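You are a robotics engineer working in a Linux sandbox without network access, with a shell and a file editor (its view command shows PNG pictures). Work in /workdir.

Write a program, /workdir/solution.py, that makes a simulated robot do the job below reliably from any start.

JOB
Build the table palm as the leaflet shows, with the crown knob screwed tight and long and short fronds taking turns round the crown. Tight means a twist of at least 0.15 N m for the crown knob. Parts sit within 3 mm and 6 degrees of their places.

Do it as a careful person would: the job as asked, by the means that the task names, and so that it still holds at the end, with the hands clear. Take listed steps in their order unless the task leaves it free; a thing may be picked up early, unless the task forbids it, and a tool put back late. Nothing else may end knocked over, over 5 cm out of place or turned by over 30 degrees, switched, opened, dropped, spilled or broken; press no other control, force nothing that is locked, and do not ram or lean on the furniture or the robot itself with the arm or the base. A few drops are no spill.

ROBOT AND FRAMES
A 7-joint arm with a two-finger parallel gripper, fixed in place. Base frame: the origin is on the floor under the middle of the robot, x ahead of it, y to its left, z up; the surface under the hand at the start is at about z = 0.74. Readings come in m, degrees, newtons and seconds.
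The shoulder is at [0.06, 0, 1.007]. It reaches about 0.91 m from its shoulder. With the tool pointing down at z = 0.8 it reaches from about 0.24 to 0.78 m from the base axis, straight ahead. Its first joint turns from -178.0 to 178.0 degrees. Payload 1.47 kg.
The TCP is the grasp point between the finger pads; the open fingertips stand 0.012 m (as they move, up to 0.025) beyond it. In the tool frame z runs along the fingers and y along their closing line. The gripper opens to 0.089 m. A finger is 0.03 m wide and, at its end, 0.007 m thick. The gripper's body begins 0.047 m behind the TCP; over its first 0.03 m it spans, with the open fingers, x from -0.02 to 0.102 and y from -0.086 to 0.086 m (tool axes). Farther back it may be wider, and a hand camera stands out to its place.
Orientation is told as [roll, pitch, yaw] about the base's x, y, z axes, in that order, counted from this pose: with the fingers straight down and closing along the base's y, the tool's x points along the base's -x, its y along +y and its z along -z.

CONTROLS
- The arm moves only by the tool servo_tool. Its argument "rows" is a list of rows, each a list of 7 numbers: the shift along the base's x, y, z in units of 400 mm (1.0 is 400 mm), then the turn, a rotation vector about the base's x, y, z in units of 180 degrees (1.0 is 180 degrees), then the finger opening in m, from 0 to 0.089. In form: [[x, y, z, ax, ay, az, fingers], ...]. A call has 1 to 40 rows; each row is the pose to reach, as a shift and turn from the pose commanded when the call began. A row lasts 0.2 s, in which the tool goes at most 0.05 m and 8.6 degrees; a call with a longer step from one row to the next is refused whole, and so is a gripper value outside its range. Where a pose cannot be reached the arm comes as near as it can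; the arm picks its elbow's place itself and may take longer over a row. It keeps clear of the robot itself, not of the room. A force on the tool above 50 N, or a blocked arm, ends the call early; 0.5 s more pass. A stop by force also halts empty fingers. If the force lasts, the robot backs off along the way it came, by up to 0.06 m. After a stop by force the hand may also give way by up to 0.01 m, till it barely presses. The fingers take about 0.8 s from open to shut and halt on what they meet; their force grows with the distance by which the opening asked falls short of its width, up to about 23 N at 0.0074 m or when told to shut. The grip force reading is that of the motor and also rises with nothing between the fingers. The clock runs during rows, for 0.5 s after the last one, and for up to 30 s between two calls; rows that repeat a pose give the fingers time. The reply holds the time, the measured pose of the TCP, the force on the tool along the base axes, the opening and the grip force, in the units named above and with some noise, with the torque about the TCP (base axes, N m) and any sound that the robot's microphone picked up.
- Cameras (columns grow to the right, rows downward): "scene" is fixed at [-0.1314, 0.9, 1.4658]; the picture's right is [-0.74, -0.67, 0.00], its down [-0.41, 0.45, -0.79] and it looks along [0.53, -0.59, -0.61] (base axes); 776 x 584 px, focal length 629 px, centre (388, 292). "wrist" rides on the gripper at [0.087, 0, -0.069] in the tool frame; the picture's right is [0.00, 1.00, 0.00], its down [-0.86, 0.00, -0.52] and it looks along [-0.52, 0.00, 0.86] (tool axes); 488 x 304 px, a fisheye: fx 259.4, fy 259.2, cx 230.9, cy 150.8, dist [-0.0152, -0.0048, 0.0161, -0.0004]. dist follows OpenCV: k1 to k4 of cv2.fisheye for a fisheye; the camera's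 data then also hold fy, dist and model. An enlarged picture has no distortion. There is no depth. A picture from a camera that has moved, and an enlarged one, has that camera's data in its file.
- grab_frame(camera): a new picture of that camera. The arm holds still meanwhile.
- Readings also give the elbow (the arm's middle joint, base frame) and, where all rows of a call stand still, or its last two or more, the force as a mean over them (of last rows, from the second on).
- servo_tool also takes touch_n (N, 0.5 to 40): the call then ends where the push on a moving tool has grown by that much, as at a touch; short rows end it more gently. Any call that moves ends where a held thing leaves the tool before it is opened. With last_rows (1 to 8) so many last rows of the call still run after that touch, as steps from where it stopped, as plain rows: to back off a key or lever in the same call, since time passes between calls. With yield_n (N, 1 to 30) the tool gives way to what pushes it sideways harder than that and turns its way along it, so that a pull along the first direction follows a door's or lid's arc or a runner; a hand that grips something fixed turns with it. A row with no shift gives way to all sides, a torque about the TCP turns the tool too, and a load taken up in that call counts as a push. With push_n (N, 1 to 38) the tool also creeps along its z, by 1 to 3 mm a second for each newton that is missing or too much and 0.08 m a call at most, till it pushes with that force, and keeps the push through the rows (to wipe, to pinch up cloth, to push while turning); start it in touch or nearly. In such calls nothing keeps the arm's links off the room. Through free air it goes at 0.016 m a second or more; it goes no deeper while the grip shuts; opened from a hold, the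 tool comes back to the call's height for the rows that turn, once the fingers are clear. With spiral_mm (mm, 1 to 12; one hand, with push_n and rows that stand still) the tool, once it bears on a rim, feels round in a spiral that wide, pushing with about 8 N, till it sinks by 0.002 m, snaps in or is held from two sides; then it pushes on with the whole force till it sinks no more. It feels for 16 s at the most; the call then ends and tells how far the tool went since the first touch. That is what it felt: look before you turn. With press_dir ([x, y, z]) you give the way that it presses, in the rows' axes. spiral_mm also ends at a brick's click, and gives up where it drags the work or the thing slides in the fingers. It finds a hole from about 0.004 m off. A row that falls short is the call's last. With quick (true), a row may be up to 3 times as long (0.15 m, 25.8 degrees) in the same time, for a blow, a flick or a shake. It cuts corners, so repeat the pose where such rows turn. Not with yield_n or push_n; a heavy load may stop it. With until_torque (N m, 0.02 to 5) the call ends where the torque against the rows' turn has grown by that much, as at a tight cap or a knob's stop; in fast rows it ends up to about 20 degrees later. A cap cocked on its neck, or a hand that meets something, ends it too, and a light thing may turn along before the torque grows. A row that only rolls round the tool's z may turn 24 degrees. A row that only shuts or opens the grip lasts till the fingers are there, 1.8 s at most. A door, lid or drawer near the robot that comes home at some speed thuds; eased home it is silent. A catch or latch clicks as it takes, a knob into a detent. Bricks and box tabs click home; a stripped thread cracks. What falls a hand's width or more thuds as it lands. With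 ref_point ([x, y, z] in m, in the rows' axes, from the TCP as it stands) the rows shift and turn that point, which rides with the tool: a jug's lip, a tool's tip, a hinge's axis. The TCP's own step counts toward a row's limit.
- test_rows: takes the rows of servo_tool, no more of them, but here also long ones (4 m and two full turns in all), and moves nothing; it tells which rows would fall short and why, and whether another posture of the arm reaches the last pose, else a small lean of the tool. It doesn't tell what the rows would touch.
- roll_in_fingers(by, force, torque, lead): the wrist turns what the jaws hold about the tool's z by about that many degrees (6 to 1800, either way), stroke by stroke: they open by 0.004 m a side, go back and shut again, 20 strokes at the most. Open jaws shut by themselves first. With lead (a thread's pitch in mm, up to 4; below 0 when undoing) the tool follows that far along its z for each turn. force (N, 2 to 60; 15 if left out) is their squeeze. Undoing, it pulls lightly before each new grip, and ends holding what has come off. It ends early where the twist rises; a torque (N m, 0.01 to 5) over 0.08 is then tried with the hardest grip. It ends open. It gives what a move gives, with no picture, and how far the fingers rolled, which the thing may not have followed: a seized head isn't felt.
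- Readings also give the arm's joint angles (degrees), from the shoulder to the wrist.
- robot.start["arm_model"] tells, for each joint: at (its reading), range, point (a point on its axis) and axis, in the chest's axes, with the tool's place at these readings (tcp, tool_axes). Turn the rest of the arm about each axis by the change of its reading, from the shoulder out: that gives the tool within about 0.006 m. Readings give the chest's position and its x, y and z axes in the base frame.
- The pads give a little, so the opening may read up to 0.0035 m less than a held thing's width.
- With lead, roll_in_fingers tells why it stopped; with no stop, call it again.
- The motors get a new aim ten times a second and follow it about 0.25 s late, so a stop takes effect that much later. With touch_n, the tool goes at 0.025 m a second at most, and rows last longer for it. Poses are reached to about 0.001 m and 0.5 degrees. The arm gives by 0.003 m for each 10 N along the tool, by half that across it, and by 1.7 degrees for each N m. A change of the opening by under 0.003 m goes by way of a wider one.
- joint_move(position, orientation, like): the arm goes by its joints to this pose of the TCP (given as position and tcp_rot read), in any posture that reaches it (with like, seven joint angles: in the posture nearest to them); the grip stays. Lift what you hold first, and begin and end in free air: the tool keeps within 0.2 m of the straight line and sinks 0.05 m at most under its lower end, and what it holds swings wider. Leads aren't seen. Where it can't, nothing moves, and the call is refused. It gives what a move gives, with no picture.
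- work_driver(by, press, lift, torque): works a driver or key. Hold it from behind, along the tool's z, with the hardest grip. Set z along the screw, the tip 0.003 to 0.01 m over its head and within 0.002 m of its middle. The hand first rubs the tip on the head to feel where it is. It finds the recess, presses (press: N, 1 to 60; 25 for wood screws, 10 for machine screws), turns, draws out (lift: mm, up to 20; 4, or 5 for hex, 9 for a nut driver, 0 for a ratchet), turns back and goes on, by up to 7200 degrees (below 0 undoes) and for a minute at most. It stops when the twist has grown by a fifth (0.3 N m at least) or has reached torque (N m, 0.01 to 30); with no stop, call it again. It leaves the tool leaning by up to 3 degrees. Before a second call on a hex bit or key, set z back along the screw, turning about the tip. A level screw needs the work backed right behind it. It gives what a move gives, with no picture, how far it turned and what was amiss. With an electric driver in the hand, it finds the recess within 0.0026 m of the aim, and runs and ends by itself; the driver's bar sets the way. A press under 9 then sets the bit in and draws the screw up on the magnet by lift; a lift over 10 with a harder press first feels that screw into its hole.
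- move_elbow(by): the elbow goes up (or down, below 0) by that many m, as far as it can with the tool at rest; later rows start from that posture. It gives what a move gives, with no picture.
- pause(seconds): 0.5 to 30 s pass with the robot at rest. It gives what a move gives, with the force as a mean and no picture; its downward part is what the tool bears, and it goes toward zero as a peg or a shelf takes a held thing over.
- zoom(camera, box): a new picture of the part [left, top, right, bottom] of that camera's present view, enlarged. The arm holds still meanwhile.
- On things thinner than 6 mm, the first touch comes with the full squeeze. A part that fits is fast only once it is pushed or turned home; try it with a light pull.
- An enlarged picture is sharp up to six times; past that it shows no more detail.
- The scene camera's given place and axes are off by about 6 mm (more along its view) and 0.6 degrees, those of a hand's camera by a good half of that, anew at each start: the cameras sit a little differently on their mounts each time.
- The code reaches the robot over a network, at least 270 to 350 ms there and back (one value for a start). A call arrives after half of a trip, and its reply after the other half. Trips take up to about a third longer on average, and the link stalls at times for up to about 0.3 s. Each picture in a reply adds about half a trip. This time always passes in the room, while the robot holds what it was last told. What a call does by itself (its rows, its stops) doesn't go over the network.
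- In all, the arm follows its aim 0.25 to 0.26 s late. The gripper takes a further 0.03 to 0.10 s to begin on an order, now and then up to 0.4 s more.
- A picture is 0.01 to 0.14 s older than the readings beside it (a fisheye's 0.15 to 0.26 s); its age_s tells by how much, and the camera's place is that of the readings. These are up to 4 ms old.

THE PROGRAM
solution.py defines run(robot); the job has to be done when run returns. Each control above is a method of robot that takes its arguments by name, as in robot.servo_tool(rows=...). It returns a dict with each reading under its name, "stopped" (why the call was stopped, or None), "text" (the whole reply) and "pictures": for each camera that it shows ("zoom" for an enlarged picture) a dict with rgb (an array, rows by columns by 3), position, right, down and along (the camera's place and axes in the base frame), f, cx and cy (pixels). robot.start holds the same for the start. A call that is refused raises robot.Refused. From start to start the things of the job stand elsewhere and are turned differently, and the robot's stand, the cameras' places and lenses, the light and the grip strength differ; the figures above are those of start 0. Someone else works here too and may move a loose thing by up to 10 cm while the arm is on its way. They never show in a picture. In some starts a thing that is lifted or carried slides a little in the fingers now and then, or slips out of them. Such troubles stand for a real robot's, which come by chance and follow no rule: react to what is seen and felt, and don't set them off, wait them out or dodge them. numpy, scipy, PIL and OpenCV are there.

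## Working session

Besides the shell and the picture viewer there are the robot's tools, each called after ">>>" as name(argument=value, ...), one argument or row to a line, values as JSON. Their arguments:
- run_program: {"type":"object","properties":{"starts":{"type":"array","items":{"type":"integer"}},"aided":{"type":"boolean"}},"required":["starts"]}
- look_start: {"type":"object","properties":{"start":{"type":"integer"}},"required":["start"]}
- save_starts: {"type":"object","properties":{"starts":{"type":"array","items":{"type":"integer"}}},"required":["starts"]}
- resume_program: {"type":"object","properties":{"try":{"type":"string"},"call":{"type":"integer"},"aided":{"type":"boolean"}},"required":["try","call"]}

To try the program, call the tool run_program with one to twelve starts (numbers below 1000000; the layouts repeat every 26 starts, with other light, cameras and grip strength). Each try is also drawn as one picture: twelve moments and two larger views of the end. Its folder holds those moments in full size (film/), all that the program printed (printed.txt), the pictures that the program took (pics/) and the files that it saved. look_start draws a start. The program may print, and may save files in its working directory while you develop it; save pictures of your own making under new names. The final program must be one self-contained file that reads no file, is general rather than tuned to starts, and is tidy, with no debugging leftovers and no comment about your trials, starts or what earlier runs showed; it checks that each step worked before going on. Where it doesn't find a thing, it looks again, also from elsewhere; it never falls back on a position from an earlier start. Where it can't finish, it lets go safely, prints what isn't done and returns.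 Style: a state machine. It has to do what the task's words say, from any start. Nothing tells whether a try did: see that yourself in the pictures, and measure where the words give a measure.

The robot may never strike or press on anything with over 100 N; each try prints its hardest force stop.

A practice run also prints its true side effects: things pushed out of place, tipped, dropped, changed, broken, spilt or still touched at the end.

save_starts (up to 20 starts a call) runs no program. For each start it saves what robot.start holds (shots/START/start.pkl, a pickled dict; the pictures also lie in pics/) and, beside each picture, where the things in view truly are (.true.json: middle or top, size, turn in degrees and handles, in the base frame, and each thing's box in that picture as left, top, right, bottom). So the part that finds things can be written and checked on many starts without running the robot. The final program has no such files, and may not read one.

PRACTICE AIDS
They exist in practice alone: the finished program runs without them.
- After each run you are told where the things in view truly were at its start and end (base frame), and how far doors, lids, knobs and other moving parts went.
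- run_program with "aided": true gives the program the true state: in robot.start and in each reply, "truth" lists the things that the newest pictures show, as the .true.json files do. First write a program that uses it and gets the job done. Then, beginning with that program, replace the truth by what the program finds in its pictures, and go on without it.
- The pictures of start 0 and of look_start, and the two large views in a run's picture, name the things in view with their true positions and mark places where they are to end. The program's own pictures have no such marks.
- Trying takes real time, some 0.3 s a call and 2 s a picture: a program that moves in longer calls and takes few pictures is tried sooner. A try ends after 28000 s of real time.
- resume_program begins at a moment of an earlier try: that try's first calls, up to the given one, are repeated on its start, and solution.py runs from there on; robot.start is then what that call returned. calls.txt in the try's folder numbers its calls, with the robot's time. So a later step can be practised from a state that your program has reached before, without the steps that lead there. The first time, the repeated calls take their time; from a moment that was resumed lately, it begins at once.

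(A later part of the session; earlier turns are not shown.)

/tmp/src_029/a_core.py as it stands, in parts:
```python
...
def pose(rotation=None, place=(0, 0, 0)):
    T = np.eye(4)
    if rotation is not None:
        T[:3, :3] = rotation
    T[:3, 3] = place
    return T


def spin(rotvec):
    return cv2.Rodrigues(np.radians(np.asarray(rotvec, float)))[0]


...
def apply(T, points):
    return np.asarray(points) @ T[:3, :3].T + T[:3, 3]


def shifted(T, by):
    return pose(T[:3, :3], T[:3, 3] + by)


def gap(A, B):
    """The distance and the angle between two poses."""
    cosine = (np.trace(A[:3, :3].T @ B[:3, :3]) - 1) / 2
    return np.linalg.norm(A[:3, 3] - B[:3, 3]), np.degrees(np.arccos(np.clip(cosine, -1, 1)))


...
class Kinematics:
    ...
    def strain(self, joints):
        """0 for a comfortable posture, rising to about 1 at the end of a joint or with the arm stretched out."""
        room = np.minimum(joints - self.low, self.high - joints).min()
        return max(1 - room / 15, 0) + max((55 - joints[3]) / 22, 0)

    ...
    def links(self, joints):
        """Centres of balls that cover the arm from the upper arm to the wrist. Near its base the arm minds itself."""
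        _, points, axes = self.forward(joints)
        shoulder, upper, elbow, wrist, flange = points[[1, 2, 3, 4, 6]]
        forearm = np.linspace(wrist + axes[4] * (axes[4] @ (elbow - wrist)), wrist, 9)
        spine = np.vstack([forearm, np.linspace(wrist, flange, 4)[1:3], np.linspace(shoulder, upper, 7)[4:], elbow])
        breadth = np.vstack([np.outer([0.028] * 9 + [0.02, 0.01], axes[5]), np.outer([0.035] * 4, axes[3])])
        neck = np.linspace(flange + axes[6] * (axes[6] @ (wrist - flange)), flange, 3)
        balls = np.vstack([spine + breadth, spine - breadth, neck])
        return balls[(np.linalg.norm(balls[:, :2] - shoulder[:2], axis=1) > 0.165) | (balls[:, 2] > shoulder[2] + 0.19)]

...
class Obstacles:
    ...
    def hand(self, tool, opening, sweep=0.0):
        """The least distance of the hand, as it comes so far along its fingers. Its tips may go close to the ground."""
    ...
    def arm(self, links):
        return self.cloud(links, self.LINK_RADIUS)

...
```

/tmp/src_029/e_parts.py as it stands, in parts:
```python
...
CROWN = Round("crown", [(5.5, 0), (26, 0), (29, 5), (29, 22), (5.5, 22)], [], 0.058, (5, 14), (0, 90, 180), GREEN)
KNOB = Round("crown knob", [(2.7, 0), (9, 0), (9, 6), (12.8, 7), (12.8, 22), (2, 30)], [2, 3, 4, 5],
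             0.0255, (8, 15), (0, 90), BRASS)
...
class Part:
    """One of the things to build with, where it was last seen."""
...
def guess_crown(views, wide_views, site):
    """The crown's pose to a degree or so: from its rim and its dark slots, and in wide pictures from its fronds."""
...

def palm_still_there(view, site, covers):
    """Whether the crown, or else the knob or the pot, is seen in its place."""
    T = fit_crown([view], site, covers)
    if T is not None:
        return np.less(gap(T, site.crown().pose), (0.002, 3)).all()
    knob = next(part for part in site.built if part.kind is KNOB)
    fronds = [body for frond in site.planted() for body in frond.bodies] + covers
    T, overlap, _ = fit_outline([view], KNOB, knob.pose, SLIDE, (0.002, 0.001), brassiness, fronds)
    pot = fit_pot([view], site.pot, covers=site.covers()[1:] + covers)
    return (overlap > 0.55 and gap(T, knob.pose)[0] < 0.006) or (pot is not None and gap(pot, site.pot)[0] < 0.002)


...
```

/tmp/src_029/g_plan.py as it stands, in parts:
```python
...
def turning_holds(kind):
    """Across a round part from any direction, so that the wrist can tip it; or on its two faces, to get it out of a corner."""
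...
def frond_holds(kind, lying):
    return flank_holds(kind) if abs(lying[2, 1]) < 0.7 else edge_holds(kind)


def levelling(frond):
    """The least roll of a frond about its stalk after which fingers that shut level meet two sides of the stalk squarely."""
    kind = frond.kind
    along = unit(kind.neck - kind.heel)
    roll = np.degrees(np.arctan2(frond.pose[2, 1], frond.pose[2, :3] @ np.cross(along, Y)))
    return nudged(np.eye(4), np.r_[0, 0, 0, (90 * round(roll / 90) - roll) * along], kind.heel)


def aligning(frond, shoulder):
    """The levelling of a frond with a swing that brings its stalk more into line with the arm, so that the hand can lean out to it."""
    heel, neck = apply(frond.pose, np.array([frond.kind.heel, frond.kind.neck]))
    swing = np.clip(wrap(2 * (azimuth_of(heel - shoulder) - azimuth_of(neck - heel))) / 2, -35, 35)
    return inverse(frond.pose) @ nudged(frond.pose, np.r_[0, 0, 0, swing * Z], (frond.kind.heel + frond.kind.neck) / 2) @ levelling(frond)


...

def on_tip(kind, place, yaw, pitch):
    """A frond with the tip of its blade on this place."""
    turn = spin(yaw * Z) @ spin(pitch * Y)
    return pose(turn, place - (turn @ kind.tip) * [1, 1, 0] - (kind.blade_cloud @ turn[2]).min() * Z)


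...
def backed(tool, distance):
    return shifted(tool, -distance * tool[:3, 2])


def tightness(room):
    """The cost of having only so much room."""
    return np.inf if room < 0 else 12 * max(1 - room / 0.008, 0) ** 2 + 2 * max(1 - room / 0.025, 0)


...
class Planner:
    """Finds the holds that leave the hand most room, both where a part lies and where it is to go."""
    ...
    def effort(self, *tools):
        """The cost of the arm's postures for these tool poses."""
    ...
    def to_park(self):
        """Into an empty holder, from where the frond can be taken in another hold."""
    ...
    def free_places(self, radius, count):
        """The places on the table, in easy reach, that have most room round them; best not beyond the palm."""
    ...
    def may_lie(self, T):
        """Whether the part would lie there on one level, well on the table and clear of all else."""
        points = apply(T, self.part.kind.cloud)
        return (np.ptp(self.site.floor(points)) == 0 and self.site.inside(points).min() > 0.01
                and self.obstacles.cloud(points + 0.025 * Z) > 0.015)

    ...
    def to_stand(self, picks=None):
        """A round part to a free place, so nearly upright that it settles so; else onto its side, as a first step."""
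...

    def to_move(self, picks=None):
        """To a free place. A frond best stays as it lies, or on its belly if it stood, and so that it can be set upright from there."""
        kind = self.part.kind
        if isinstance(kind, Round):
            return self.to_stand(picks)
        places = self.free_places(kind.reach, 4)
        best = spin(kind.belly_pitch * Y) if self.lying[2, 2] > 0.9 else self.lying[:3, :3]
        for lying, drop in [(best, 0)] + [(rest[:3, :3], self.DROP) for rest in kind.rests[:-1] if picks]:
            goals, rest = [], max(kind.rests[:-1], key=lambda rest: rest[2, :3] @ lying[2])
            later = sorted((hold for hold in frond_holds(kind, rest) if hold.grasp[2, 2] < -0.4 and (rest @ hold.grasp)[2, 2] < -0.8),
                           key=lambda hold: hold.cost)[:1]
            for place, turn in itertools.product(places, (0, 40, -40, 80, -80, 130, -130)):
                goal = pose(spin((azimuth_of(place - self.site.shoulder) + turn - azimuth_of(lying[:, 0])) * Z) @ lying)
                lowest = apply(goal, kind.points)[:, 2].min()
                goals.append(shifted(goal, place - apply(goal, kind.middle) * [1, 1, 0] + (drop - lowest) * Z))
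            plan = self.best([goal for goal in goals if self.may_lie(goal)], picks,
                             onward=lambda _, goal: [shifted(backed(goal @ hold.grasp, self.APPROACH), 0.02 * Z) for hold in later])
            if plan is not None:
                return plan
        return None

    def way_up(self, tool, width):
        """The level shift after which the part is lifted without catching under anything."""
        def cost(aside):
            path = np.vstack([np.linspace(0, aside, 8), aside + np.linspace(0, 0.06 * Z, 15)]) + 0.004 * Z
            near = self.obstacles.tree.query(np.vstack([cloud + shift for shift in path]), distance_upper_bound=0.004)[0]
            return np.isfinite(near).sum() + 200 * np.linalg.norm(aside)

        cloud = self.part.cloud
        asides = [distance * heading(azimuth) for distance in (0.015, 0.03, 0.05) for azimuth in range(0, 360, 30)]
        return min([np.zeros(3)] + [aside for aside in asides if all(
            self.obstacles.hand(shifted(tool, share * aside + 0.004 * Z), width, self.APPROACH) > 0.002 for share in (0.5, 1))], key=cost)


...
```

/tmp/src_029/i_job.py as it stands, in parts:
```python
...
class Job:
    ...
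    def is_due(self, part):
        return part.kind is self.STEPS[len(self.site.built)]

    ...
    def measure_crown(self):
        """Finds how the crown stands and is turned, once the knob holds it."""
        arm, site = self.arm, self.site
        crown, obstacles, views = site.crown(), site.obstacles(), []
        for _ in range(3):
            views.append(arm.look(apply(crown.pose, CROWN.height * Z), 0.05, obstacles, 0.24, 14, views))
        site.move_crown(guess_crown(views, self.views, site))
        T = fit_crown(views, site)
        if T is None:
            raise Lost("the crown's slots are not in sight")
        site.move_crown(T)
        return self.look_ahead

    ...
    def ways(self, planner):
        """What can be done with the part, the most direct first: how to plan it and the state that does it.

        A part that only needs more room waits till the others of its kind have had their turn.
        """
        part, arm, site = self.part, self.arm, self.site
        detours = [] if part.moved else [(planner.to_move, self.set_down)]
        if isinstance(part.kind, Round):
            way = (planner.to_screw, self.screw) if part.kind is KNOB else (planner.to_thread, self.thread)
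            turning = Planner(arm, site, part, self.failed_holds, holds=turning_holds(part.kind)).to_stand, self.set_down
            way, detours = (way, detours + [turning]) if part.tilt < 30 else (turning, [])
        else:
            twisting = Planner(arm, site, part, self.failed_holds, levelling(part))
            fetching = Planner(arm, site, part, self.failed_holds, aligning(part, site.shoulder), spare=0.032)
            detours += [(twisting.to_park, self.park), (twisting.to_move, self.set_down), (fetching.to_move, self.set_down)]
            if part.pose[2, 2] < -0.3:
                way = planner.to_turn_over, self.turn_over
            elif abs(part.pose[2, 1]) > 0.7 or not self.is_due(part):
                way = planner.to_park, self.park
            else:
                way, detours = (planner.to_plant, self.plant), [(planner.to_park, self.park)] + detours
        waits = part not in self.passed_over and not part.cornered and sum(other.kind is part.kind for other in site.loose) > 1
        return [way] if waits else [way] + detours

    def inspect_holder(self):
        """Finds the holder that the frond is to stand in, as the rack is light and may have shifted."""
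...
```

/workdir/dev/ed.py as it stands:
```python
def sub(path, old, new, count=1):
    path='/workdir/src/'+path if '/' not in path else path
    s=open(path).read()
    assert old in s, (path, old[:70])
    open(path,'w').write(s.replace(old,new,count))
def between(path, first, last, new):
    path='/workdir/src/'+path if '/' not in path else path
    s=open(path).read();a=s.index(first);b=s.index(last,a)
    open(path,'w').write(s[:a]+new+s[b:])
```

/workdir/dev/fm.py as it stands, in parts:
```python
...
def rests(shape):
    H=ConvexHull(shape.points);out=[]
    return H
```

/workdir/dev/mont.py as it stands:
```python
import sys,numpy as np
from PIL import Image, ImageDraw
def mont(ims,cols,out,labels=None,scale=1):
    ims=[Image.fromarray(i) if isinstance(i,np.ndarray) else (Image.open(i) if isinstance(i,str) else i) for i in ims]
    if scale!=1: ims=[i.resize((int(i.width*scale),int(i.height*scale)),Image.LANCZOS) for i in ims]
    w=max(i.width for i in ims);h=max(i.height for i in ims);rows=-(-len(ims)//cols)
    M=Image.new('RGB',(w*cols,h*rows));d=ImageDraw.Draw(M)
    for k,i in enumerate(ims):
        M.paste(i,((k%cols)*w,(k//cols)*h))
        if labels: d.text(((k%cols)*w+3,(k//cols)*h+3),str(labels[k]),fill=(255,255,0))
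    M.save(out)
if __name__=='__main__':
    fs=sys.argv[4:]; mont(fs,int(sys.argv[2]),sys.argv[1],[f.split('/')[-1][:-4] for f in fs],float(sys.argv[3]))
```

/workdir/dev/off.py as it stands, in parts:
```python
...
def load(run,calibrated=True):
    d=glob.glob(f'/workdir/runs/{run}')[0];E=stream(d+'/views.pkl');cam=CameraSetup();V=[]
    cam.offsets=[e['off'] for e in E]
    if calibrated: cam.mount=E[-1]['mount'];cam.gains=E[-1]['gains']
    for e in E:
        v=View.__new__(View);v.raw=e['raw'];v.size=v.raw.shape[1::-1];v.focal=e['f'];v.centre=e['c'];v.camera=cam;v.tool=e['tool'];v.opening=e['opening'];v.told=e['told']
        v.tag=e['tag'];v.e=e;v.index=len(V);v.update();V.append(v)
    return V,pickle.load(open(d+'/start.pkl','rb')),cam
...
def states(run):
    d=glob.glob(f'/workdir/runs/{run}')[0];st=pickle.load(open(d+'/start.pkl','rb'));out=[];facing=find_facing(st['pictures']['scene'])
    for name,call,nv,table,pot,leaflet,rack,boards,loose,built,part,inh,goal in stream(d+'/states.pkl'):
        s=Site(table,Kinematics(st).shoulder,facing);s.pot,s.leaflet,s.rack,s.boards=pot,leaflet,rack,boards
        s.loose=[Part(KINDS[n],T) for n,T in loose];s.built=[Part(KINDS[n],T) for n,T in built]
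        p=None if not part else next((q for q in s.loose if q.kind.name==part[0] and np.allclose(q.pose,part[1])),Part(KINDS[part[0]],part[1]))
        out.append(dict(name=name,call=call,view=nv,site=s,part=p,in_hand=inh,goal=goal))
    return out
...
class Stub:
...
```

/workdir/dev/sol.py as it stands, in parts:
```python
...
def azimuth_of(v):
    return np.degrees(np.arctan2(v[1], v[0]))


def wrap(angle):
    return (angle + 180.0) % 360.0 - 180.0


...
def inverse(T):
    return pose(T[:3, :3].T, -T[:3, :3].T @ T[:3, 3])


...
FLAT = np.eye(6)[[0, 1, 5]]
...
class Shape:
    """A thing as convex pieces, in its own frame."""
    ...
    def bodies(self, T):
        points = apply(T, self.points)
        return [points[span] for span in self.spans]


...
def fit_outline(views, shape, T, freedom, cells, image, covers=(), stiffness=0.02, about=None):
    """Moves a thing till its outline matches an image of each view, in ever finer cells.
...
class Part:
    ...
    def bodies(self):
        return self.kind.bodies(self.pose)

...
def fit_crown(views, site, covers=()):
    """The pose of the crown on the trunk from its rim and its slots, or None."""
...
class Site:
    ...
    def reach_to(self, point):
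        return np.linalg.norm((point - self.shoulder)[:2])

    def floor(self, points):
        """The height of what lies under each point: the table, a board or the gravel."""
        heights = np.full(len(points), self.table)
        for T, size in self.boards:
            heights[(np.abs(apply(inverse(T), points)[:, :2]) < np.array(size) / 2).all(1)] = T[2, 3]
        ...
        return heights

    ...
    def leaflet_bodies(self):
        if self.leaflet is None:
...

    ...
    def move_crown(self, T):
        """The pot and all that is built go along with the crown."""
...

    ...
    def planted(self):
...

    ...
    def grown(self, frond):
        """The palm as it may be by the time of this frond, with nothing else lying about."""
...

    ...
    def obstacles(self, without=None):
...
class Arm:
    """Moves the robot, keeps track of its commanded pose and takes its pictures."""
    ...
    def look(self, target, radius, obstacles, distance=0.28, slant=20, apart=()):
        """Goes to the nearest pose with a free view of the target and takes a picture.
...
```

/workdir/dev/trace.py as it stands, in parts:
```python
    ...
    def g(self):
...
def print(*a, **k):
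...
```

View /workdir/runs/029_start74/film.png

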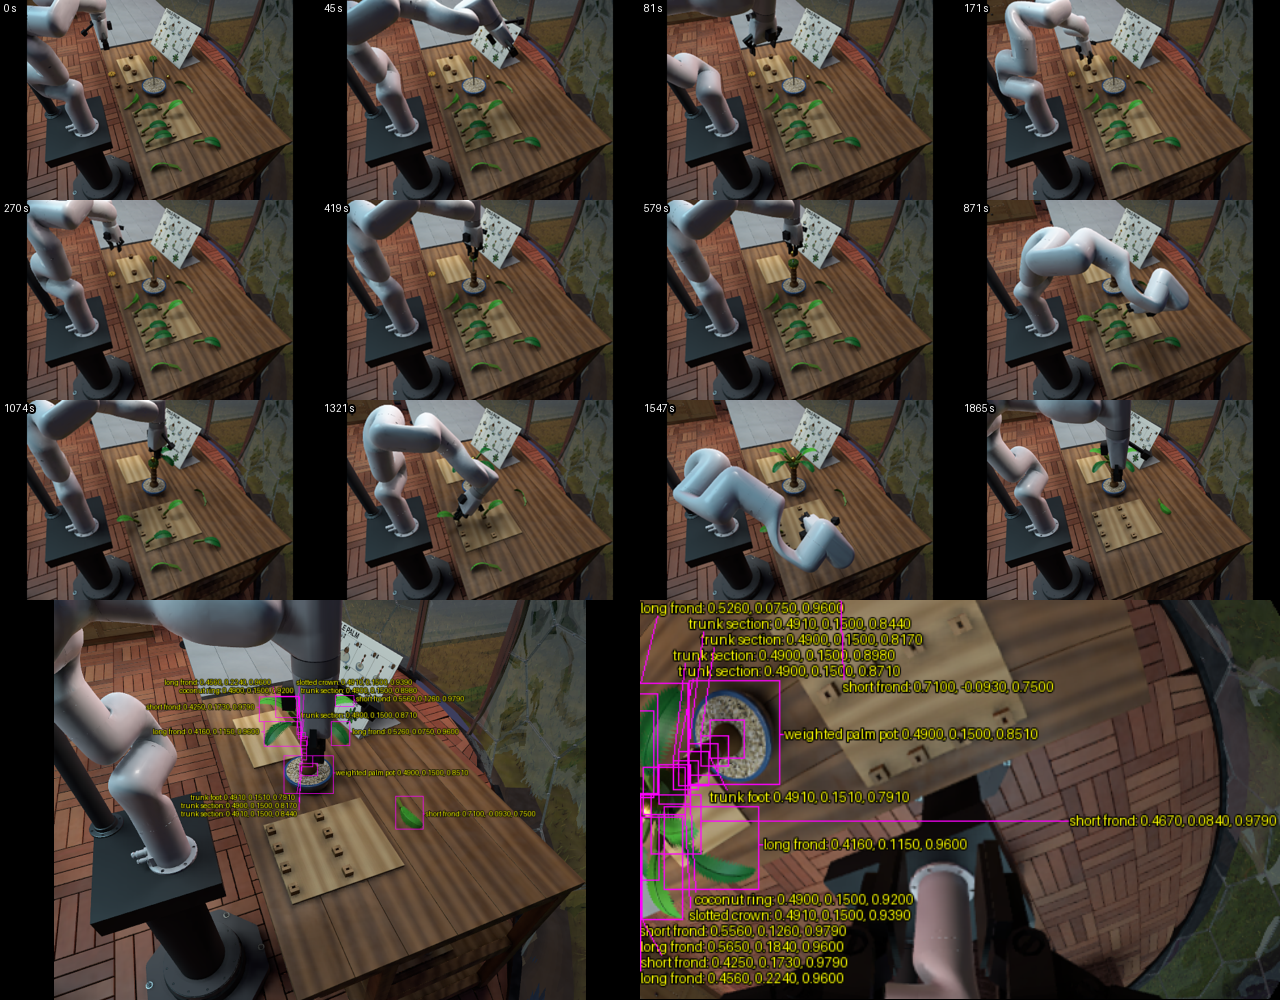

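```bash
cd /workdir && for f in runs/029_*/notes.txt runs/027_*/notes.txt; do grep -A1 '>> check_frond' $f | grep crownfit | grep -c None; done | tr '\n' ' '; echo; cat dev/ed.py; cat dev/mock.py; sed -n '/^class Part/,/^def /p' src/e_parts.py; grep -n "moved" src/*.py | grep -v '"""\|raise'
```

```text
2 1 1 1 5 1 1 1 2 1 2 0 1 0 1 2 0 1 
def sub(path, old, new, count=1):
    path='/workdir/src/'+path if '/' not in path else path
    s=open(path).read()
    assert old in s, (path, old[:70])
    open(path,'w').write(s.replace(old,new,count))
def between(path, first, last, new):
    path='/workdir/src/'+path if '/' not in path else path
    s=open(path).read();a=s.index(first);b=s.index(last,a)
    open(path,'w').write(s[:a]+new+s[b:])
# offline smoke test: ideal robot, perception stubbed; uses the debug build in solution.py
import sys,os,pickle,glob,time;sys.path.insert(0,'/workdir/dev')
import off
src=open('/workdir/solution.py').read()
def play(run,k=0,edit=None):
    S=[s for s in off.stream(f'/workdir/runs/{run}/states.pkl') if s[0]=='choose'];st=pickle.load(open(f'/workdir/runs/{run}/start.pkl','rb'))
    d=f'/tmp/mock_{run}';os.makedirs(d,exist_ok=True);os.chdir(d);[os.remove(f) for f in glob.glob('*')]
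    G={};exec(compile(src,'solution.py','exec'),G);globals().update({k:v for k,v in G.items() if k[0]!='_' and k not in('print','run')})
    K={k.name:k for k in TRUNK+[KNOB,LONG,SHORT]}
    class R:
        class Refused(Exception): pass
        start=st
        def __init__(s):
            s.kin=Kinematics(st);s.T=pose(TOOL_DOWN,st['position']);s.q=np.array(st['joint angles'],float);s.w=.089;s.t=0
        def reply(s,stopped=None):
            return {'time':round(s.t),'position':s.T[:3,3].round(5).tolist(),'tcp_rot':Rotation.from_matrix(s.T[:3,:3]@TOOL_DOWN).as_euler('xyz',degrees=True).round(2).tolist(),'joint angles':s.q.tolist(),'opening':s.w,'grasp_force':9,'wrist_force':[0,0,0],'stopped':stopped,'text':''}
        def servo_tool(s,rows,**o):
            j=G['_JOB'][0];base=s.T.copy();tag=G['TAG'][0];s.t+=1+.2*len(rows);ob=None;worst=1
            for r in np.array(rows):
                T=pose(spin(r[3:6]*180)@base[:3,:3],base[:3,3]+.4*r[:3]);a,b=gap(T,s.T)
                if a>.05 or b>8.6: raise s.Refused(f'step {a} {b}')
                s.w=max(r[6],j.plan.hold.width) if j.plan and tag!='survey' and r[6]<j.plan.hold.width else r[6]
                if 'touch_n' in o and tag not in('pick','haul_pot'):
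                    z=j.tool_for(j.plan.goal)[2,3]-{'thread':1,'screw':.005}.get(tag,0)
                    if T[2,3]<z: T[2,3]=z;s.T=T;return s.reply('touch')
                q=s.kin.solve(T,s.q)
                if q is None or abs(q[6])>178: G['note']('!! unreachable row',tag,T[:3,3].round(2),s.q.round());q=s.kin.posture(T)
                if q is None: return s.reply()
                s.T=T;s.q=s.q if q is None else q;ob=ob or j.site.obstacles();worst=min(worst,ob.arm(s.kin.links(s.q)))
            if worst<0.003: G['note']('!! links',tag,round(worst,3),s.q.round())
            return s.reply()
        def joint_move(s,position,orientation,like):
            s.t+=1.5;s.q=np.array(like);G['note']('   jm');return s.reply()
        def pause(s,**o): return s.reply()
        def move_elbow(s,**o): return s.reply()
        def roll_in_fingers(s,**o): return s.reply('twist')
        def zoom(s,**o):
            C=s.T@CAMERA;return {'pictures':{'zoom':dict(rgb=np.zeros((8,8,3),np.uint8),f=10,cx=4,cy=4,position=C[:3,3],along=C[:3,2],right=C[:3,0])}}
    J=lambda:G['_JOB'][0]
    def survey(self):
        site=self.site
        if site.pot is None:
            _,_,_,site.table,site.pot,site.leaflet,site.rack,site.boards,L,B,*_=S[k]
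            site.loose=[Part(K[n],T) for n,T in L];site.built=[Part(K[n],T) for n,T in B]
            if edit: edit(self)
        if self.haul: site.move_pot(shifted(site.pot,self.haul[1]));self.haul=None
        self.passed_over,self.must_look=[],False
        return self.measure_crown if any(p.kind is KNOB for p in site.built) else self.choose
    Job.survey=survey
    def settled(p):
        if isinstance(p.kind,Round):
            t=min(p.kind.tilts,key=lambda t:abs(t-p.tilt)-(30*(t==0) if p.tilt<33 else 0));m=p.middle.copy();m[2]=J().site.floor(m[None])[0]
            return Part(p.kind,p.kind.resting(t,azimuth_of(p.pose[:3,2])*(t%180>0),m))
        return p
    G.update(identify=lambda *a:settled(J().part),refit=lambda v,p,s:p,still_there=lambda *a:True,fit_pot=lambda v,T,**k:T,fit_in_hand=lambda v,p,s:p.pose,on_trunk=lambda *a:True,
        guess_crown=lambda v,w,s:s.crown().pose,fit_crown=lambda v,s,*a:s.crown().pose,palm_still_there=lambda *a:True,fit_frond=lambda v,f,*a,**k:Part(f.kind,f.pose,.95),fit_outline=lambda v,s,T,*a:(T,.9,1),fit_holder=lambda v,h,s:h)
    t=time.process_time();G['run'](R());N=open('notes.txt').read().split('\n')
    print(run,N[-2].split('cpu')[0],f'cpu {time.process_time()-t:.0f}','jm',sum('jm' in l for l in N),[l.split()[3] for l in N if ' plan ' in l and l.split()[3] not in('plant','thread','screw')],'; '.join(l[:110] for l in N if '!!' in l or 'Not done' in l),flush=True)
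if __name__=='__main__':
    for run in sys.argv[1:]: play(run)
class Part:
    """One of the things to build with, where it was last seen."""

    def __init__(self, kind, T, quality=1.0):
        self.kind, self.pose, self.quality = kind, T, quality
        self.moved = self.inspected = self.cornered = False

    @property
    def middle(self):
        return apply(self.pose, self.kind.middle)

    @property
    def is_sure(self):
        return self.quality > (0.8 if self.kind is KNOB else 0.88 if isinstance(self.kind, Frond) else 0.92)

    @property
    def tilt(self):
        return angle_between(self.pose[:3, 2], Z)

    @property
    def bodies(self):
        return self.kind.bodies(self.pose)

    @property
    def cloud(self):
        return apply(self.pose, self.kind.cloud)


def soft(excess, width):
src/a_core.py:243:    floor gives the height of the ground under points; canopy gives a height that is safe even if things were moved.
src/c_fit.py:128:            moved = nudged(start, x @ freedom, about)
src/c_fit.py:129:            return np.concatenate([((view.project(apply(moved, points)) - found) * normals).sum(1)
src/c_fit.py:205:            moved = nudged(start, x @ freedom, about)
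src/c_fit.py:206:            return np.concatenate([window.misses(moved) for window in windows])
src/e_parts.py:137:        self.moved = self.inspected = self.cornered = False
src/e_parts.py:469:    _, unmoved, sights = fit_outline([view], kind, part.pose, freedom[:1], cells, greenness, covers)
src/e_parts.py:471:                            for sunk, turn in itertools.product((0, 8), (-26, -13, 13, 26)) if unmoved < 0.7]
src/e_parts.py:474:    if max(overlap, unmoved) < 0.58 and sights > 0.1:
src/e_parts.py:476:    if overlap < unmoved + 0.13:
src/g_plan.py:304:        if self.part.tilt > 150 or not self.part.moved:
src/i_job.py:211:        detours = [] if part.moved else [(planner.to_move, self.set_down)]
src/i_job.py:573:        self.part.moved = True
```

```bash
cd /workdir && cat dev/trace.py | cut -c1-220
```

```text
# ---- tracing of the job (development only)
def _short(T):
    return f"{(T[:3,3]*1000).round(1)} yaw{azimuth_of(T[:3,0]):.0f} tilt{angle_between(T[:3,2],Z):.1f}"
def _truth_near(name, p):
    T = [t for t in (_TRUTH[0] or []) if name.split()[-1] in t['name']]
    if not T: return ''
    t = min(T, key=lambda t: np.linalg.norm(p - t['centre']))
    return f" | truth d{((p - t['centre'])*1000).round(1)} yaw{t['yaw']:.0f} tilt{t['tilt']}"
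def _wrap_state(name):
    f = getattr(Job, name)
    def g(self):
        TAG[0] = name; t = _time.process_time()
        note('>>', name, self.part.kind.name if self.part else '', 't', self.arm.reply['time'])
        if name == 'pick':
            h = self.plan.hold; tool = self.part.pose @ h.grasp
            note('   plan', self.deliver.__name__, f'cost {self.plan.cost:.1f} tilt {angle_between(tool[:3,2],-Z):.0f}/{angle_between((self.plan.goal@h.grasp)[:3,2],-Z):.0f} tip', (apply(h.grasp, finger_tip(h.width)*Z)*1
        _pk.dump((name, _CALLS[0], len(LOG), self.site.table, self.site.pot, self.site.leaflet, self.site.rack, self.site.boards, [(p.kind.name, p.pose) for p in self.site.loose], [(p.kind.name, p.pose) for p in self.sit
                  self.part and (self.part.kind.name, self.part.pose), self.in_hand, self.plan and self.plan.goal), open('states.pkl', 'ab'))
        try: r = f(self)
        except Trouble as e:
            note('!!', name, type(e).__name__, e); raise
        except Exception as e:
            import traceback; note('!! CRASH', name, traceback.format_exc()); raise
        if name == 'map_table':
            note('   map', sorted((p.kind.name.split()[0][:4] + p.kind.name.split()[-1][:2], round(float(p.quality), 2)) for p in self.site.loose), 'cpu', round(_time.process_time() - t))
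        if name == 'measure_crown': note('   crown', _short(self.site.crown().pose), _truth_near('slotted', self.site.crown().middle))
        if name == 'pick': note('   width', self.arm.width)
        return r
    g.__name__ = name
    setattr(Job, name, g)
for _n in [n for n, f in vars(Job).items() if callable(f) and getattr(f, '__code__', None) and f.__code__.co_argcount == 1 and n not in ('run', '__init__', 'update_views', 'load_bodies', 'check_load', 'check_pot', 'hold_
_refit, _inhand, _fit_pot, _fit_frond = refit, fit_in_hand, fit_pot, fit_frond
def refit(views, part, site):
    r = _refit(views, part, site)
    note('   refit', None if r is None else f'q{r.quality:.2f} moved {gap(r.pose, part.pose)[0]*1000:.1f} ' + _short(r.pose) + _truth_near(r.kind.name, r.middle)); return r
def fit_in_hand(view, part, site):
    T = _inhand(view, part, site); a = inverse(view.tool)
    note('   inhand', 'prior', _truth_near(part.kind.name, part.middle), 'KEPT' if T is part.pose else '', (((a @ T)[:3,3] - (a @ part.pose)[:3,3])*1000).round(1), rotvec_of((a @ T)[:3,:3] @ (a @ part.pose)[:3,:3].T).rou
def fit_pot(views, T, *a, **k):
    r = _fit_pot(views, T, *a, **k)
    if TAG[0] not in ('calibrate',): note('   pot', None if r is None else ((r[:3,3] - T[:3,3])*1000).round(1))
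    return r
def fit_frond(views, frond, site, covers, cells, **o):
    r = _fit_frond(views, frond, site, covers, cells, **o)
    if TAG[0] == 'check_frond':
        d = inverse(frond.pose) @ r.pose
        note('   planted', f'q{r.quality:.2f}', (d[:3,3]*1000).round(1), rotvec_of(d[:3,:3]).round(1), _truth_near(r.kind.name, apply(_JOB[0].plan.goal, r.kind.middle)))
    return r
_fit_crown, _on_trunk, _psthere, _fit_outline = fit_crown, on_trunk, palm_still_there, fit_outline
def fit_crown(views, site, covers=()):
    r = _fit_crown(views, site, covers); c = site.crown()
    note('   crownfit', None if r is None else (((r[:3,3]-c.pose[:3,3])*1000).round(1), round(wrap(azimuth_of(r[:3,0])-azimuth_of(c.pose[:3,0])),1), _truth_near('slotted', apply(r, c.kind.middle)), 'my yaw', round(azimut
def on_trunk(view, part):
    r = _on_trunk(view, part); note('   on_trunk', r, round(angle_between(view.eye-part.middle, Z)), _truth_near(part.kind.name, part.middle)); return r
def fit_outline(views, shape, T, *a, **k):
    r = _fit_outline(views, shape, T, *a, **k)
    if shape is KNOB and TAG[0] in ('tighten', 'plant', 'check_knob'): note('   knobfit', ((r[0][:3,3]-T[:3,3])*1000).round(1), round(r[1],2), round(r[2],2), _truth_near('knob', apply(r[0], KNOB.middle)))
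    return r
_press = Job.press_down
def _logged_press(self, tool, touch):
    r = _press(self, tool, touch); T = self.arm.tool @ self.in_hand
    note('   press', touch, 'part at', (T[:3,3]*1000).round(1), 'off', ((self.arm.tool[:3,3]-tool[:3,3])*1000).round(1), 'F', self.arm.force); return r
Job.press_down = _logged_press
_print = print
def print(*a, **k):
    if 'file' in k: _print(*a, **k)
    elif a[0].startswith('Not done'): note(*a)
_travel = Arm.travel
def _t(self, goal, obstacles, *a):
    r = _travel(self, goal, obstacles, *a)
    if not r: note('   no travel', goal[:3,3], round(self.elbow_room(obstacles, self.joints_model.posture(goal)), 3))
    return r
Arm.travel = _t
_fit_holder, _weight, _ease = fit_holder, Arm.weight, Arm.ease_grip
def fit_holder(views, holder, site):
    r = _fit_holder(views, holder, site); note('   holder', None if r is None else ((r[:3,3]-holder[:3,3])*1000).round(1)); return r
def _w(self):
    r = _weight(self); note('   weight', round(r, 2)); return r
def _e(self, *a):
    w = self.width; _ease(self, *a); note('   ease', w, self.width, self.reply['grasp_force'], self.force)
Arm.weight, Arm.ease_grip = _w, _e
Job.PATIENCE = 8
_JOB = [None]
def run(robot):
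    _JOB[0] = Job(Spy(robot)); _JOB[0].run(); note('END', len(_JOB[0].site.built), _JOB[0].arm.reply['time'], 'cpu', round(_time.process_time()))
```

```bash
cd /workdir && sed -n '/^class Shape/,/^def /p' src/*.py | head -40; sed -n 138,230p src/c_fit.py; grep -n "^SHIFT\|^FLAT\|^SLIDE\|ANYHOW =" src/*.py
```

```text
class Shape:
    """A thing as convex pieces, in its own frame."""

    def __init__(self, pieces):
        self.pieces = pieces
        self.points = np.vstack(pieces)
        ends = np.cumsum([0] + [len(piece) for piece in pieces])
        self.spans = [slice(a, b) for a, b in zip(ends, ends[1:])]
        self.middle = (self.points.min(0) + self.points.max(0)) / 2
        self.reach = np.linalg.norm(self.points - self.middle, axis=1).max()

    def bodies(self, T):
        points = apply(T, self.points)
        return [points[span] for span in self.spans]


class Window:
    """The part of a view round a thing, in cells of a given size, with what is seen of the thing there."""

    def __init__(self, view, shape, T, cell, image, open_to_view):
        self.view, self.shape = view, shape
        self.scale = min(np.linalg.norm(apply(T, shape.middle) - view.eye) / view.focal / cell, 1.0)
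        pixels = view.project(apply(T, shape.points)).clip(0, view.size)
        self.corner = pixels.min(0) - 6 / self.scale
        self.size = tuple((np.ptp(pixels, axis=0) * self.scale).astype(int) + 13)
        self.seen, self.care = self.cut(image), self.cut(open_to_view) > 0.8

    def cut(self, image):
        warp = np.column_stack([np.eye(2), -self.corner]) * self.scale
        return cv2.warpAffine(cv2.GaussianBlur(image, (0, 0), 0.3 / self.scale), warp, self.size)

    def render(self, T):
        canvas = np.zeros((4 * self.size[1], 4 * self.size[0]), np.uint8)
        cells = (self.view.project(apply(T, self.shape.points)) - self.corner) * self.scale
        points = (64 * cells + 24).clip(-1e5, 1e5).round().astype(np.int32)
        for span in self.shape.spans:
            cv2.fillConvexPoly(canvas, cv2.convexHull(points[span]), 255, cv2.LINE_8, 4)
        return cv2.resize(canvas, self.size, interpolation=cv2.INTER_AREA) / np.float32(255)

    def watch(self, T):
                                              J.T @ (weight * miss) + stiffness * change)
        T = nudged(start, change @ freedom, about)
        support = (np.abs(misses(change)) < 500 * reach).sum() / max(in_sight, 0.3 * len(curves))
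    return T, support


class Shape:
    """A thing as convex pieces, in its own frame."""

    def __init__(self, pieces):
        self.pieces = pieces
        self.points = np.vstack(pieces)
        ends = np.cumsum([0] + [len(piece) for piece in pieces])
        self.spans = [slice(a, b) for a, b in zip(ends, ends[1:])]
        self.middle = (self.points.min(0) + self.points.max(0)) / 2
        self.reach = np.linalg.norm(self.points - self.middle, axis=1).max()

    def bodies(self, T):
        points = apply(T, self.points)
        return [points[span] for span in self.spans]


class Window:
    """The part of a view round a thing, in cells of a given size, with what is seen of the thing there."""

    def __init__(self, view, shape, T, cell, image, open_to_view):
        self.view, self.shape = view, shape
        self.scale = min(np.linalg.norm(apply(T, shape.middle) - view.eye) / view.focal / cell, 1.0)
        pixels = view.project(apply(T, shape.points)).clip(0, view.size)
        self.corner = pixels.min(0) - 6 / self.scale
        self.size = tuple((np.ptp(pixels, axis=0) * self.scale).astype(int) + 13)
        self.seen, self.care = self.cut(image), self.cut(open_to_view) > 0.8

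    def cut(self, image):
        warp = np.column_stack([np.eye(2), -self.corner]) * self.scale
        return cv2.warpAffine(cv2.GaussianBlur(image, (0, 0), 0.3 / self.scale), warp, self.size)

    def render(self, T):
        canvas = np.zeros((4 * self.size[1], 4 * self.size[0]), np.uint8)
        cells = (self.view.project(apply(T, self.shape.points)) - self.corner) * self.scale
        points = (64 * cells + 24).clip(-1e5, 1e5).round().astype(np.int32)
        for span in self.shape.spans:
            cv2.fillConvexPoly(canvas, cv2.convexHull(points[span]), 255, cv2.LINE_8, 4)
        return cv2.resize(canvas, self.size, interpolation=cv2.INTER_AREA) / np.float32(255)

    def watch(self, T):
        """Limits the comparison to the thing's outline at this pose and a band round it."""
        self.band = self.care & (cv2.dilate(self.render(T), np.ones((7, 7), np.uint8)) > 0.1)

    def misses(self, T):
        return cv2.GaussianBlur((self.render(T) - self.seen) * self.band, (0, 0), 0.8)[self.band]


def fit_outline(views, shape, T, freedom, cells, image, covers=(), stiffness=0.02, about=None):
    """Moves a thing till its outline matches an image of each view, in ever finer cells.

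    Returns its pose, the overlap (0 to 1) of outline and image, and how many whole views of it there are.
    """
    about = shape.middle if about is None else about
    lever = np.linalg.norm(np.ptp(shape.points, axis=0)) / 3
    masks = [np.float32(view.lit * ~view.draw(covers, 1)) for view in views]
    start, change, windows = T, np.zeros(len(freedom)), []
    for cell in cells:
        steps = 0.4 * cell * np.abs(freedom) @ np.repeat([1000, np.degrees(1 / lever)], 3)
        windows = [Window(view, shape, T, cell, image(view), mask) for view, mask in zip(views, masks)]

        def misses(x):
            moved = nudged(start, x @ freedom, about)
            return np.concatenate([window.misses(moved) for window in windows])

        for _ in range(5):
            for window in windows:
                window.watch(T)
            if sum(window.band.sum() for window in windows) < 20:
                return T, 0.0, 0.0
            miss = misses(change)
            J = np.column_stack([(misses(change + step) - misses(change - step)) / 2 for step in np.diag(steps)]) / steps
            weight = 1 / (1 + (miss / 0.5) ** 2)
            step = -np.linalg.solve(J.T @ (J * weight[:, None]) + np.diag(stiffness + 0.02 / steps ** 2),
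                                    J.T @ (weight * miss) + stiffness * change)
            size = np.abs(step / steps).max()
            change = change + step * min(1.3, 6 / max(size, 1e-9))
            T = nudged(start, change @ freedom, about)
            if size < 0.2:
                break
    common = either = sights = 0.0
    for window in windows:
        window.watch(T)
        drawn = window.render(T)
        common += np.minimum(drawn, window.seen)[window.band].sum()
        either += np.maximum(drawn, window.seen)[window.band].sum()
        sights += drawn[window.band].sum() / max(drawn.sum(), 1)
    return T, common / max(either, 1), sights
src/c_fit.py:55:SLIDE = np.eye(6)[[0, 1]]
src/c_fit.py:56:SHIFT = np.eye(6)[[0, 1, 2]]
src/c_fit.py:57:FLAT = np.eye(6)[[0, 1, 5]]
src/c_fit.py:58:ANYHOW = np.eye(6)
```

```bash
cd /workdir && export OMP_NUM_THREADS=1 && cat > /tmp/t7.py <<'E'
import sys;sys.path.insert(0,'/workdir/dev')
from off import *
def fit_foliage(views, site):
    crown, fronds = site.crown(), site.planted()
    foliage = Shape([body for frond in fronds for body in frond.kind.bodies(inverse(crown.pose) @ frond.pose)])
    covers = [body for part in site.loose + site.built if part not in fronds for body in part.bodies] + site.leaflet_bodies()
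    return fit_outline(views, foliage, crown.pose, FLAT, (0.003, 0.0015), greenness, covers, about=np.zeros(3))
for run in sys.argv[1:]:
    V,st,cam=load(run);S=states(run)
    for s in S:
        if s['name']=='check_frond':
            site=s['site'];views=V[s['view']:s['view']+2];c=site.crown().pose
            if len(site.planted())<4: continue
            T=fit_crown(views,site);t=time.time();F,o,si=fit_foliage(views,site)
            d=lambda T: None if T is None else (((T[:2,3]-c[:2,3])*1000).round(1),round(float(wrap(azimuth_of(T[:3,0])-azimuth_of(c[:3,0]))),1))
            site.move_crown(F);T2=fit_crown(views,site)
            print(run,s['call'],len(site.planted()),'crown',d(T),'foliage',d(F),round(float(o),2),round(float(si),2),'again',d(T2),round(time.time()-t,1))
E
python /tmp/t7.py 029_start73 029_start49 & python /tmp/t7.py 029_start50 029_start38 > /tmp/o2; wait; cat /tmp/o2
```

```text
029_start73 742 4 crown (array([-0.3,  0.3]), -0.4) foliage (array([-0.2,  0.1]), -0.2) 0.95 1.63 again (array([-0.3,  0.3]), -0.5) 0.1
029_start73 791 5 crown (array([0. , 0.4]), 0.1) foliage (array([-0.4,  0.1]), -0.2) 0.93 1.78 again (array([0. , 0.5]), 0.1) 0.2
029_start73 842 6 crown (array([-0.1, -0.5]), -0.1) foliage (array([-0.5, -0.8]), -0.2) 0.94 1.68 again (array([-0.1, -0.5]), -0.1) 0.2
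029_start73 884 7 crown (array([ 0. , -0.5]), -0.0) foliage (array([ 0., -0.]), 0.5) 0.93 1.68 again (array([-0.1, -0.4]), 0.3) 0.2
029_start73 1160 8 crown None foliage (array([-0.1, -2. ]), 3.1) 0.94 1.59 again None 0.2
029_start73 1277 8 crown None foliage (array([-0.1, -1.9]), 3.2) 0.94 1.58 again None 0.2
029_start49 569 4 crown (array([ 0.6, -0.4]), 1.1) foliage (array([ 0.6, -0.5]), -0.2) 0.95 1.56 again (array([ 0.7, -0.5]), 1.3) 0.1
029_start49 618 5 crown (array([ 0.7, -0.3]), 0.4) foliage (array([ 0.7, -0.6]), -0.2) 0.94 1.48 again (array([ 0.8, -0.3]), 0.3) 0.1
029_start49 657 6 crown (array([-0.3,  0.1]), -0.4) foliage (array([-0.1,  0.2]), -0.4) 0.93 1.55 again (array([-0.3,  0.1]), -0.4) 0.1
029_start49 699 7 crown None foliage (array([-0.2,  0.1]), 0.4) 0.94 1.43 again None 0.1
029_start49 772 8 crown None foliage (array([-0.1, -1.3]), -0.5) 0.92 1.36 again None 0.2
029_start50 806 4 crown (array([-0.2,  0.1]), 0.5) foliage (array([-0. ,  0.2]), 0.1) 0.94 1.54 again (array([-0.2,  0.2]), 0.4) 0.1
029_start50 966 5 crown (array([-0.2, -0.1]), -0.1) foliage (array([-0.6, -0.2]), 0.4) 0.94 1.53 again (array([-0.2, -0.1]), -0.1) 0.1
029_start50 1013 6 crown (array([ 0. , -0.4]), -0.7) foliage (array([-0.5,  0.2]), 0.2) 0.94 1.53 again (array([ 0. , -0.4]), -0.6) 0.1
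029_start50 1065 7 crown (array([0.4, 0.4]), 0.8) foliage (array([-0.3,  0.7]), 0.9) 0.94 1.6 again (array([0.4, 0.5]), 1.0) 0.1
029_start50 1112 8 crown None foliage (array([-0.5,  0.2]), 0.2) 0.94 1.52 again None 0.1
029_start38 732 4 crown (array([-0. , -0.1]), 0.2) foliage (array([ 0.2, -0. ]), -0.0) 0.95 1.62 again (array([0., 0.]), 0.4) 0.1
029_start38 789 5 crown (array([-0.2, -0.1]), 0.0) foliage (array([-0. ,  0.4]), -0.3) 0.94 1.62 again (array([-0.3, -0.1]), 0.1) 0.1
029_start38 839 6 crown (array([0.5, 0. ]), 0.0) foliage (array([0.5, 0.3]), -0.1) 0.94 1.67 again (array([0.5, 0. ]), 0.0) 0.1
029_start38 917 7 crown (array([-0.6, -0.1]), 0.5) foliage (array([-0.8, -0. ]), -0.3) 0.94 1.74 again (array([-0.6, -0.1]), 0.5) 0.2
029_start38 1020 8 crown None foliage (array([-0.3, -0. ]), -0.7) 0.95 1.7 again None 0.2
```

```bash
cd /workdir && export OMP_NUM_THREADS=1 && cat > /tmp/e1.py <<'E'
import sys;sys.path.insert(0,'/workdir/dev')
from ed import *
sub('e_parts.py','''def palm_still_there(view, site, covers):''','''def fit_palm(views, site):
    """The pose of the crown from its slots or, where the fronds hide them, from all those fronds at once; or None."""
    crown, fronds, T = site.crown(), site.planted(), fit_crown(views, site)
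    if T is not None or len(fronds) < 3:
        return T
    foliage = Shape([body for frond in fronds for body in frond.kind.bodies(inverse(crown.pose) @ frond.pose)])
    covers = [body for part in site.loose + site.built if part not in fronds for body in part.bodies] + site.leaflet_bodies()
    T, overlap, sights = fit_outline(views, foliage, crown.pose, FLAT, (0.003, 0.0015), greenness, covers, about=np.zeros(3))
    return T if overlap > 0.85 and sights > 0.5 else None


def palm_still_there(view, site, covers):''')
sub('i_job.py','''            views.append(arm.look(apply(crown.pose, CROWN.height * Z), 0.05, obstacles, 0.24, 14, views))
        site.move_crown(guess_crown(views, self.views, site))
        T = fit_crown(views, site)''','''            views.append(arm.look(apply(crown.pose, CROWN.height * Z), radius, obstacles, 0.24, 14, views))
        site.move_crown(guess_crown(views, self.views, site))
        T = fit_palm(views, site)''')
sub('i_job.py','''        crown, obstacles, views = site.crown(), site.obstacles(), []
        for _ in range(3):''','''        crown, obstacles, views = site.crown(), site.obstacles(), []
        for radius in (0.05, 0.05, 0.12 if site.planted() else 0.05):''')
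sub('i_job.py','''        T = fit_crown(views, site)
        if T is not None:
            site.move_crown(T)
        found = max(''','''        T = fit_palm(views, site)
        if T is not None:
            site.move_crown(T)
        found = max(''')
sub('a_core.py','''        breadth = np.vstack([np.outer([0.028] * 9 + [0.02, 0.01], axes[5]), np.outer([0.035] * 4, axes[3])])
        neck = np.linspace(flange + axes[6] * (axes[6] @ (wrist - flange)), flange, 3)
        balls = np.vstack([spine + breadth, spine - breadth, neck])''','''        breadth = np.vstack([np.outer([0.028] * 9 + [0.02, 0.01], axes[5]), np.outer([0.035] * 4, axes[3])])
        cheek = forearm[-2:] - 0.044 * axes[5]
        neck = np.linspace(flange + axes[6] * (axes[6] @ (wrist - flange)), flange, 3)
        balls = np.vstack([spine + breadth, spine - breadth, cheek, neck])''')
sub('a_core.py','''        """0 for a comfortable posture, rising to about 1 at the end of a joint or with the arm stretched out."""
        room = np.minimum(joints - self.low, self.high - joints).min()
        return max(1 - room / 15, 0) + max((55 - joints[3]) / 22, 0)''','''        """0 for a comfortable posture, about 1 at the end of a joint or with the arm stretched out, half that with a straight wrist."""
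        room = np.minimum(joints - self.low, self.high - joints).min()
        return max(1 - room / 15, 0) + max((55 - joints[3]) / 22, 0) + max(0.5 - abs(joints[5]) / 40, 0)''')
between('g_plan.py','''    def to_move(self, picks=None):''','''    def way_up(''','''    def to_move(self, picks=None):
        """To a free place. A frond best stays as it lies, or on its belly if it stood.

        It is to lie so that it can be set upright from there, even with the palm grown.
        """
        kind = self.part.kind
        if isinstance(kind, Round):
            return self.to_stand(picks)
        places, later = self.free_places(kind.reach, 7), Planner(self.arm, self.site.grown(self.part), self.part)
        best = spin(kind.belly_pitch * Y) if self.lying[2, 2] > 0.9 else self.lying[:3, :3]
        for lying, drop in [(best, 0)] + [(rest[:3, :3], self.DROP) for rest in kind.rests[:-1] if picks]:
            goals, rest = [], max(kind.rests[:-1], key=lambda rest: rest[2, :3] @ lying[2])
            hold = min((hold for hold in frond_holds(kind, rest) if (rest @ hold.grasp)[2, 2] < -0.8),
                       key=lambda hold: hold.cost + 100 * (hold.grasp[2, 2] > -0.4))
            for place, turn in itertools.product(places, (0, 40, -40, 80, -80, 120, -120, 160, -160)):
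                goal, settled = (laid(kind, rotation, azimuth_of(place - self.site.shoulder) + turn, place)
                                 for rotation in (lying, rest[:3, :3]))
                if self.may_lie(goal):
                    tool = settled @ hold.grasp
                    room = min(planner.obstacles.hand(shifted(tool, 0.02 * Z), hold.width, self.APPROACH) for planner in (self, later))
                    goals.append((later.effort(tool, backed(tool, self.APPROACH)) + tightness(room), shifted(goal, drop * Z)))
            for most, limit in ((4, 30), (9, 45), (20, np.inf), (np.inf if picks else -1, np.inf)):
                plan = self.best([goal for effort, goal in goals if effort <= most], picks, limit)
                if plan is not None:
                    return plan
        return None

''')
sub('g_plan.py','''def on_tip(kind, place, yaw, pitch):''','''def laid(kind, rotation, yaw, place):
    """A frond with its middle over this place and its lowest point at its height, tilted as by the rotation."""
    turn = spin((yaw - azimuth_of(rotation[:, 0])) * Z) @ rotation
    return pose(turn, place - (turn @ kind.middle) * [1, 1, 0] - (kind.points @ turn[2]).min() * Z)


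def on_tip(kind, place, yaw, pitch):''')
between('i_job.py','''        part, arm, site = self.part, self.arm, self.site
        detours =''','''        waits = part not in''','''        part, arm, site = self.part, self.arm, self.site
        moving = planner.to_move, self.set_down
        if isinstance(part.kind, Round):
            way = (planner.to_screw, self.screw) if part.kind is KNOB else (planner.to_thread, self.thread)
            turning = Planner(arm, site, part, self.failed_holds, holds=turning_holds(part.kind)).to_stand, self.set_down
            way, detours = (way, [moving] * (not part.moved) + [turning]) if part.tilt < 30 else (turning, [])
        else:
            twisting = Planner(arm, site, part, self.failed_holds, levelling(part))
            fetching = Planner(arm, site, part, self.failed_holds, aligning(part, site.shoulder), spare=0.032)
            on_side, parking = abs(part.pose[2, 1]) > 0.7, (planner.to_park, self.park)
            detours = [(twisting.to_park, self.park)] * (not on_side)
            detours.insert(len(detours) * part.moved, moving)
            detours += [(twisting.to_move, self.set_down), (fetching.to_move, self.set_down)]
            if part.pose[2, 2] < -0.3:
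                way = planner.to_turn_over, self.turn_over
            elif on_side or not self.is_due(part):
                way = parking
            else:
                way, detours = (planner.to_plant, self.plant), [parking] + detours
''')
E
python /tmp/e1.py && python dev/build.py dev/dbg.py dev/trace.py && cat > /tmp/t8.py <<'E'
import sys;sys.path.insert(0,'/workdir/dev')
from off import *
import os
runs=[os.path.basename(d) for d in sorted(glob.glob('/workdir/runs/02[5-9]_*')) if os.path.exists(d+'/start.pkl') and os.path.exists(d+'/states.pkl')][int(sys.argv[1])::2]
for run in runs:
    S=states(run);st=pickle.load(open(f'/workdir/runs/{run}/start.pkl','rb'));a=Arm(Stub(st))
    for i,s in enumerate(S[:-4]):
        if s['name']=='pick' and isinstance(s['part'].kind,Frond) and 'set_down' in (S[i+2]['name'],S[i+3]['name']):
            site,p=s['site'],s['part'];t=time.time()
            for name,P in (('al',Planner(a,site,p)),('tw',Planner(a,site,p,(),levelling(p))),('fe',Planner(a,site,p,(),aligning(p,site.shoulder),spare=0.032))):
                pl=P.to_move()
                if pl: break
            if pl is None: print(run,s['call'],'NONE',p.pose[:3,3],round(p.tilt));continue
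            t=time.time()-t
            rest=max(p.kind.rests[:-1],key=lambda r:r[2,:3]@pl.goal[2,:3]);m=apply(pl.goal,p.kind.middle);m[2]=site.floor(m[None])[0]
            q=Part(p.kind,laid(p.kind,rest[:3,:3],azimuth_of(pl.goal[:3,0]),m));g=site.grown(p);g.loose=[q]
            nx=Planner(a,g,q).to_park()
            print(run,s['call'],p.kind.name[:5],'tilt',round(p.tilt),name,round(float(pl.cost),1),'r',round(site.reach_to(m),2),'dist',round(np.linalg.norm(m-p.middle),2),'old',round(gap(s['goal'],p.pose)[0],2),'next',nx and round(float(nx.cost),1),'cpu',round(t,1),flush=True)
E
python /tmp/t8.py 0 & python /tmp/t8.py 1 > /tmp/o2; wait; cat /tmp/o2
```

```text
2863 lines
025_start130 373 short tilt 69 al 23.0 r 0.52 dist 0.28 old 0.31 next 19.0 cpu 6.3
025_start132 996 short tilt 144 al 5.4 r 0.52 dist 0.78 old 0.78 next None cpu 6.6
025_start140 471 short tilt 55 tw 15.3 r 0.6 dist 0.42 old 0.28 next 20.5 cpu 3.9
026_start13 488 short tilt 67 al 22.2 r 0.64 dist 0.36 old 0.28 next 19.6 cpu 3.1
026_start13 1193 short tilt 67 al 17.0 r 0.58 dist 0.06 old 0.04 next 20.4 cpu 1.1
026_start15 383 short tilt 67 tw 13.5 r 0.58 dist 0.27 old 0.39 next 20.9 cpu 3.6
027_start43 430 short tilt 57 tw 15.9 r 0.54 dist 0.31 old 0.34 next 17.3 cpu 2.3
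027_start43 930 short tilt 68 al 17.2 r 0.54 dist 0.69 old 0.72 next 20.0 cpu 2.0
027_start48 552 short tilt 69 al 18.4 r 0.58 dist 0.41 old 0.51 next 20.9 cpu 3.4
029_start74 425 short tilt 69 al 17.3 r 0.66 dist 0.25 old 0.13 next 19.1 cpu 2.4
029_start74 883 short tilt 67 al 29.6 r 0.64 dist 0.14 old 0.41 next 20.2 cpu 2.0
029_start74 917 short tilt 66 tw 12.1 r 0.66 dist 0.01 old 0.4 next 19.3 cpu 9.8
029_start74 952 short tilt 69 tw 12.2 r 0.66 dist 0.01 old 0.43 next 19.3 cpu 10.1
029_start74 983 short tilt 66 tw 12.1 r 0.66 dist 0.01 old 0.4 next 19.3 cpu 10.1
026_start22 407 short tilt 69 al 18.5 r 0.66 dist 0.27 old 0.52 next 19.1 cpu 2.9
026_start22 974 short tilt 68 al 20.0 r 0.58 dist 0.36 old 0.41 next 20.9 cpu 1.9
027_start47 499 short tilt 67 al 19.3 r 0.6 dist 0.4 old 0.38 next 23.0 cpu 0.9
027_start47 861 short tilt 70 al 14.7 r 0.6 dist 0.01 old 0.47 next 22.9 cpu 1.0
027_start47 898 short tilt 67 al 16.2 r 0.6 dist 0.01 old 0.46 next 22.9 cpu 0.9
027_start69 394 short tilt 57 tw 16.0 r 0.54 dist 0.31 old 0.34 next 17.3 cpu 1.3
027_start69 852 short tilt 68 al 16.9 r 0.54 dist 0.69 old 0.72 next 20.0 cpu 0.8
029_start73 525 short tilt 67 al 18.6 r 0.56 dist 0.27 old 0.48 next 20.9 cpu 1.1
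029_start73 907 short tilt 69 al 25.3 r 0.56 dist 0.07 old 0.73 next 21.1 cpu 2.0
029_start73 985 short tilt 67 tw 15.4 r 0.62 dist 0.01 old 0.73 next 21.8 cpu 9.1
```

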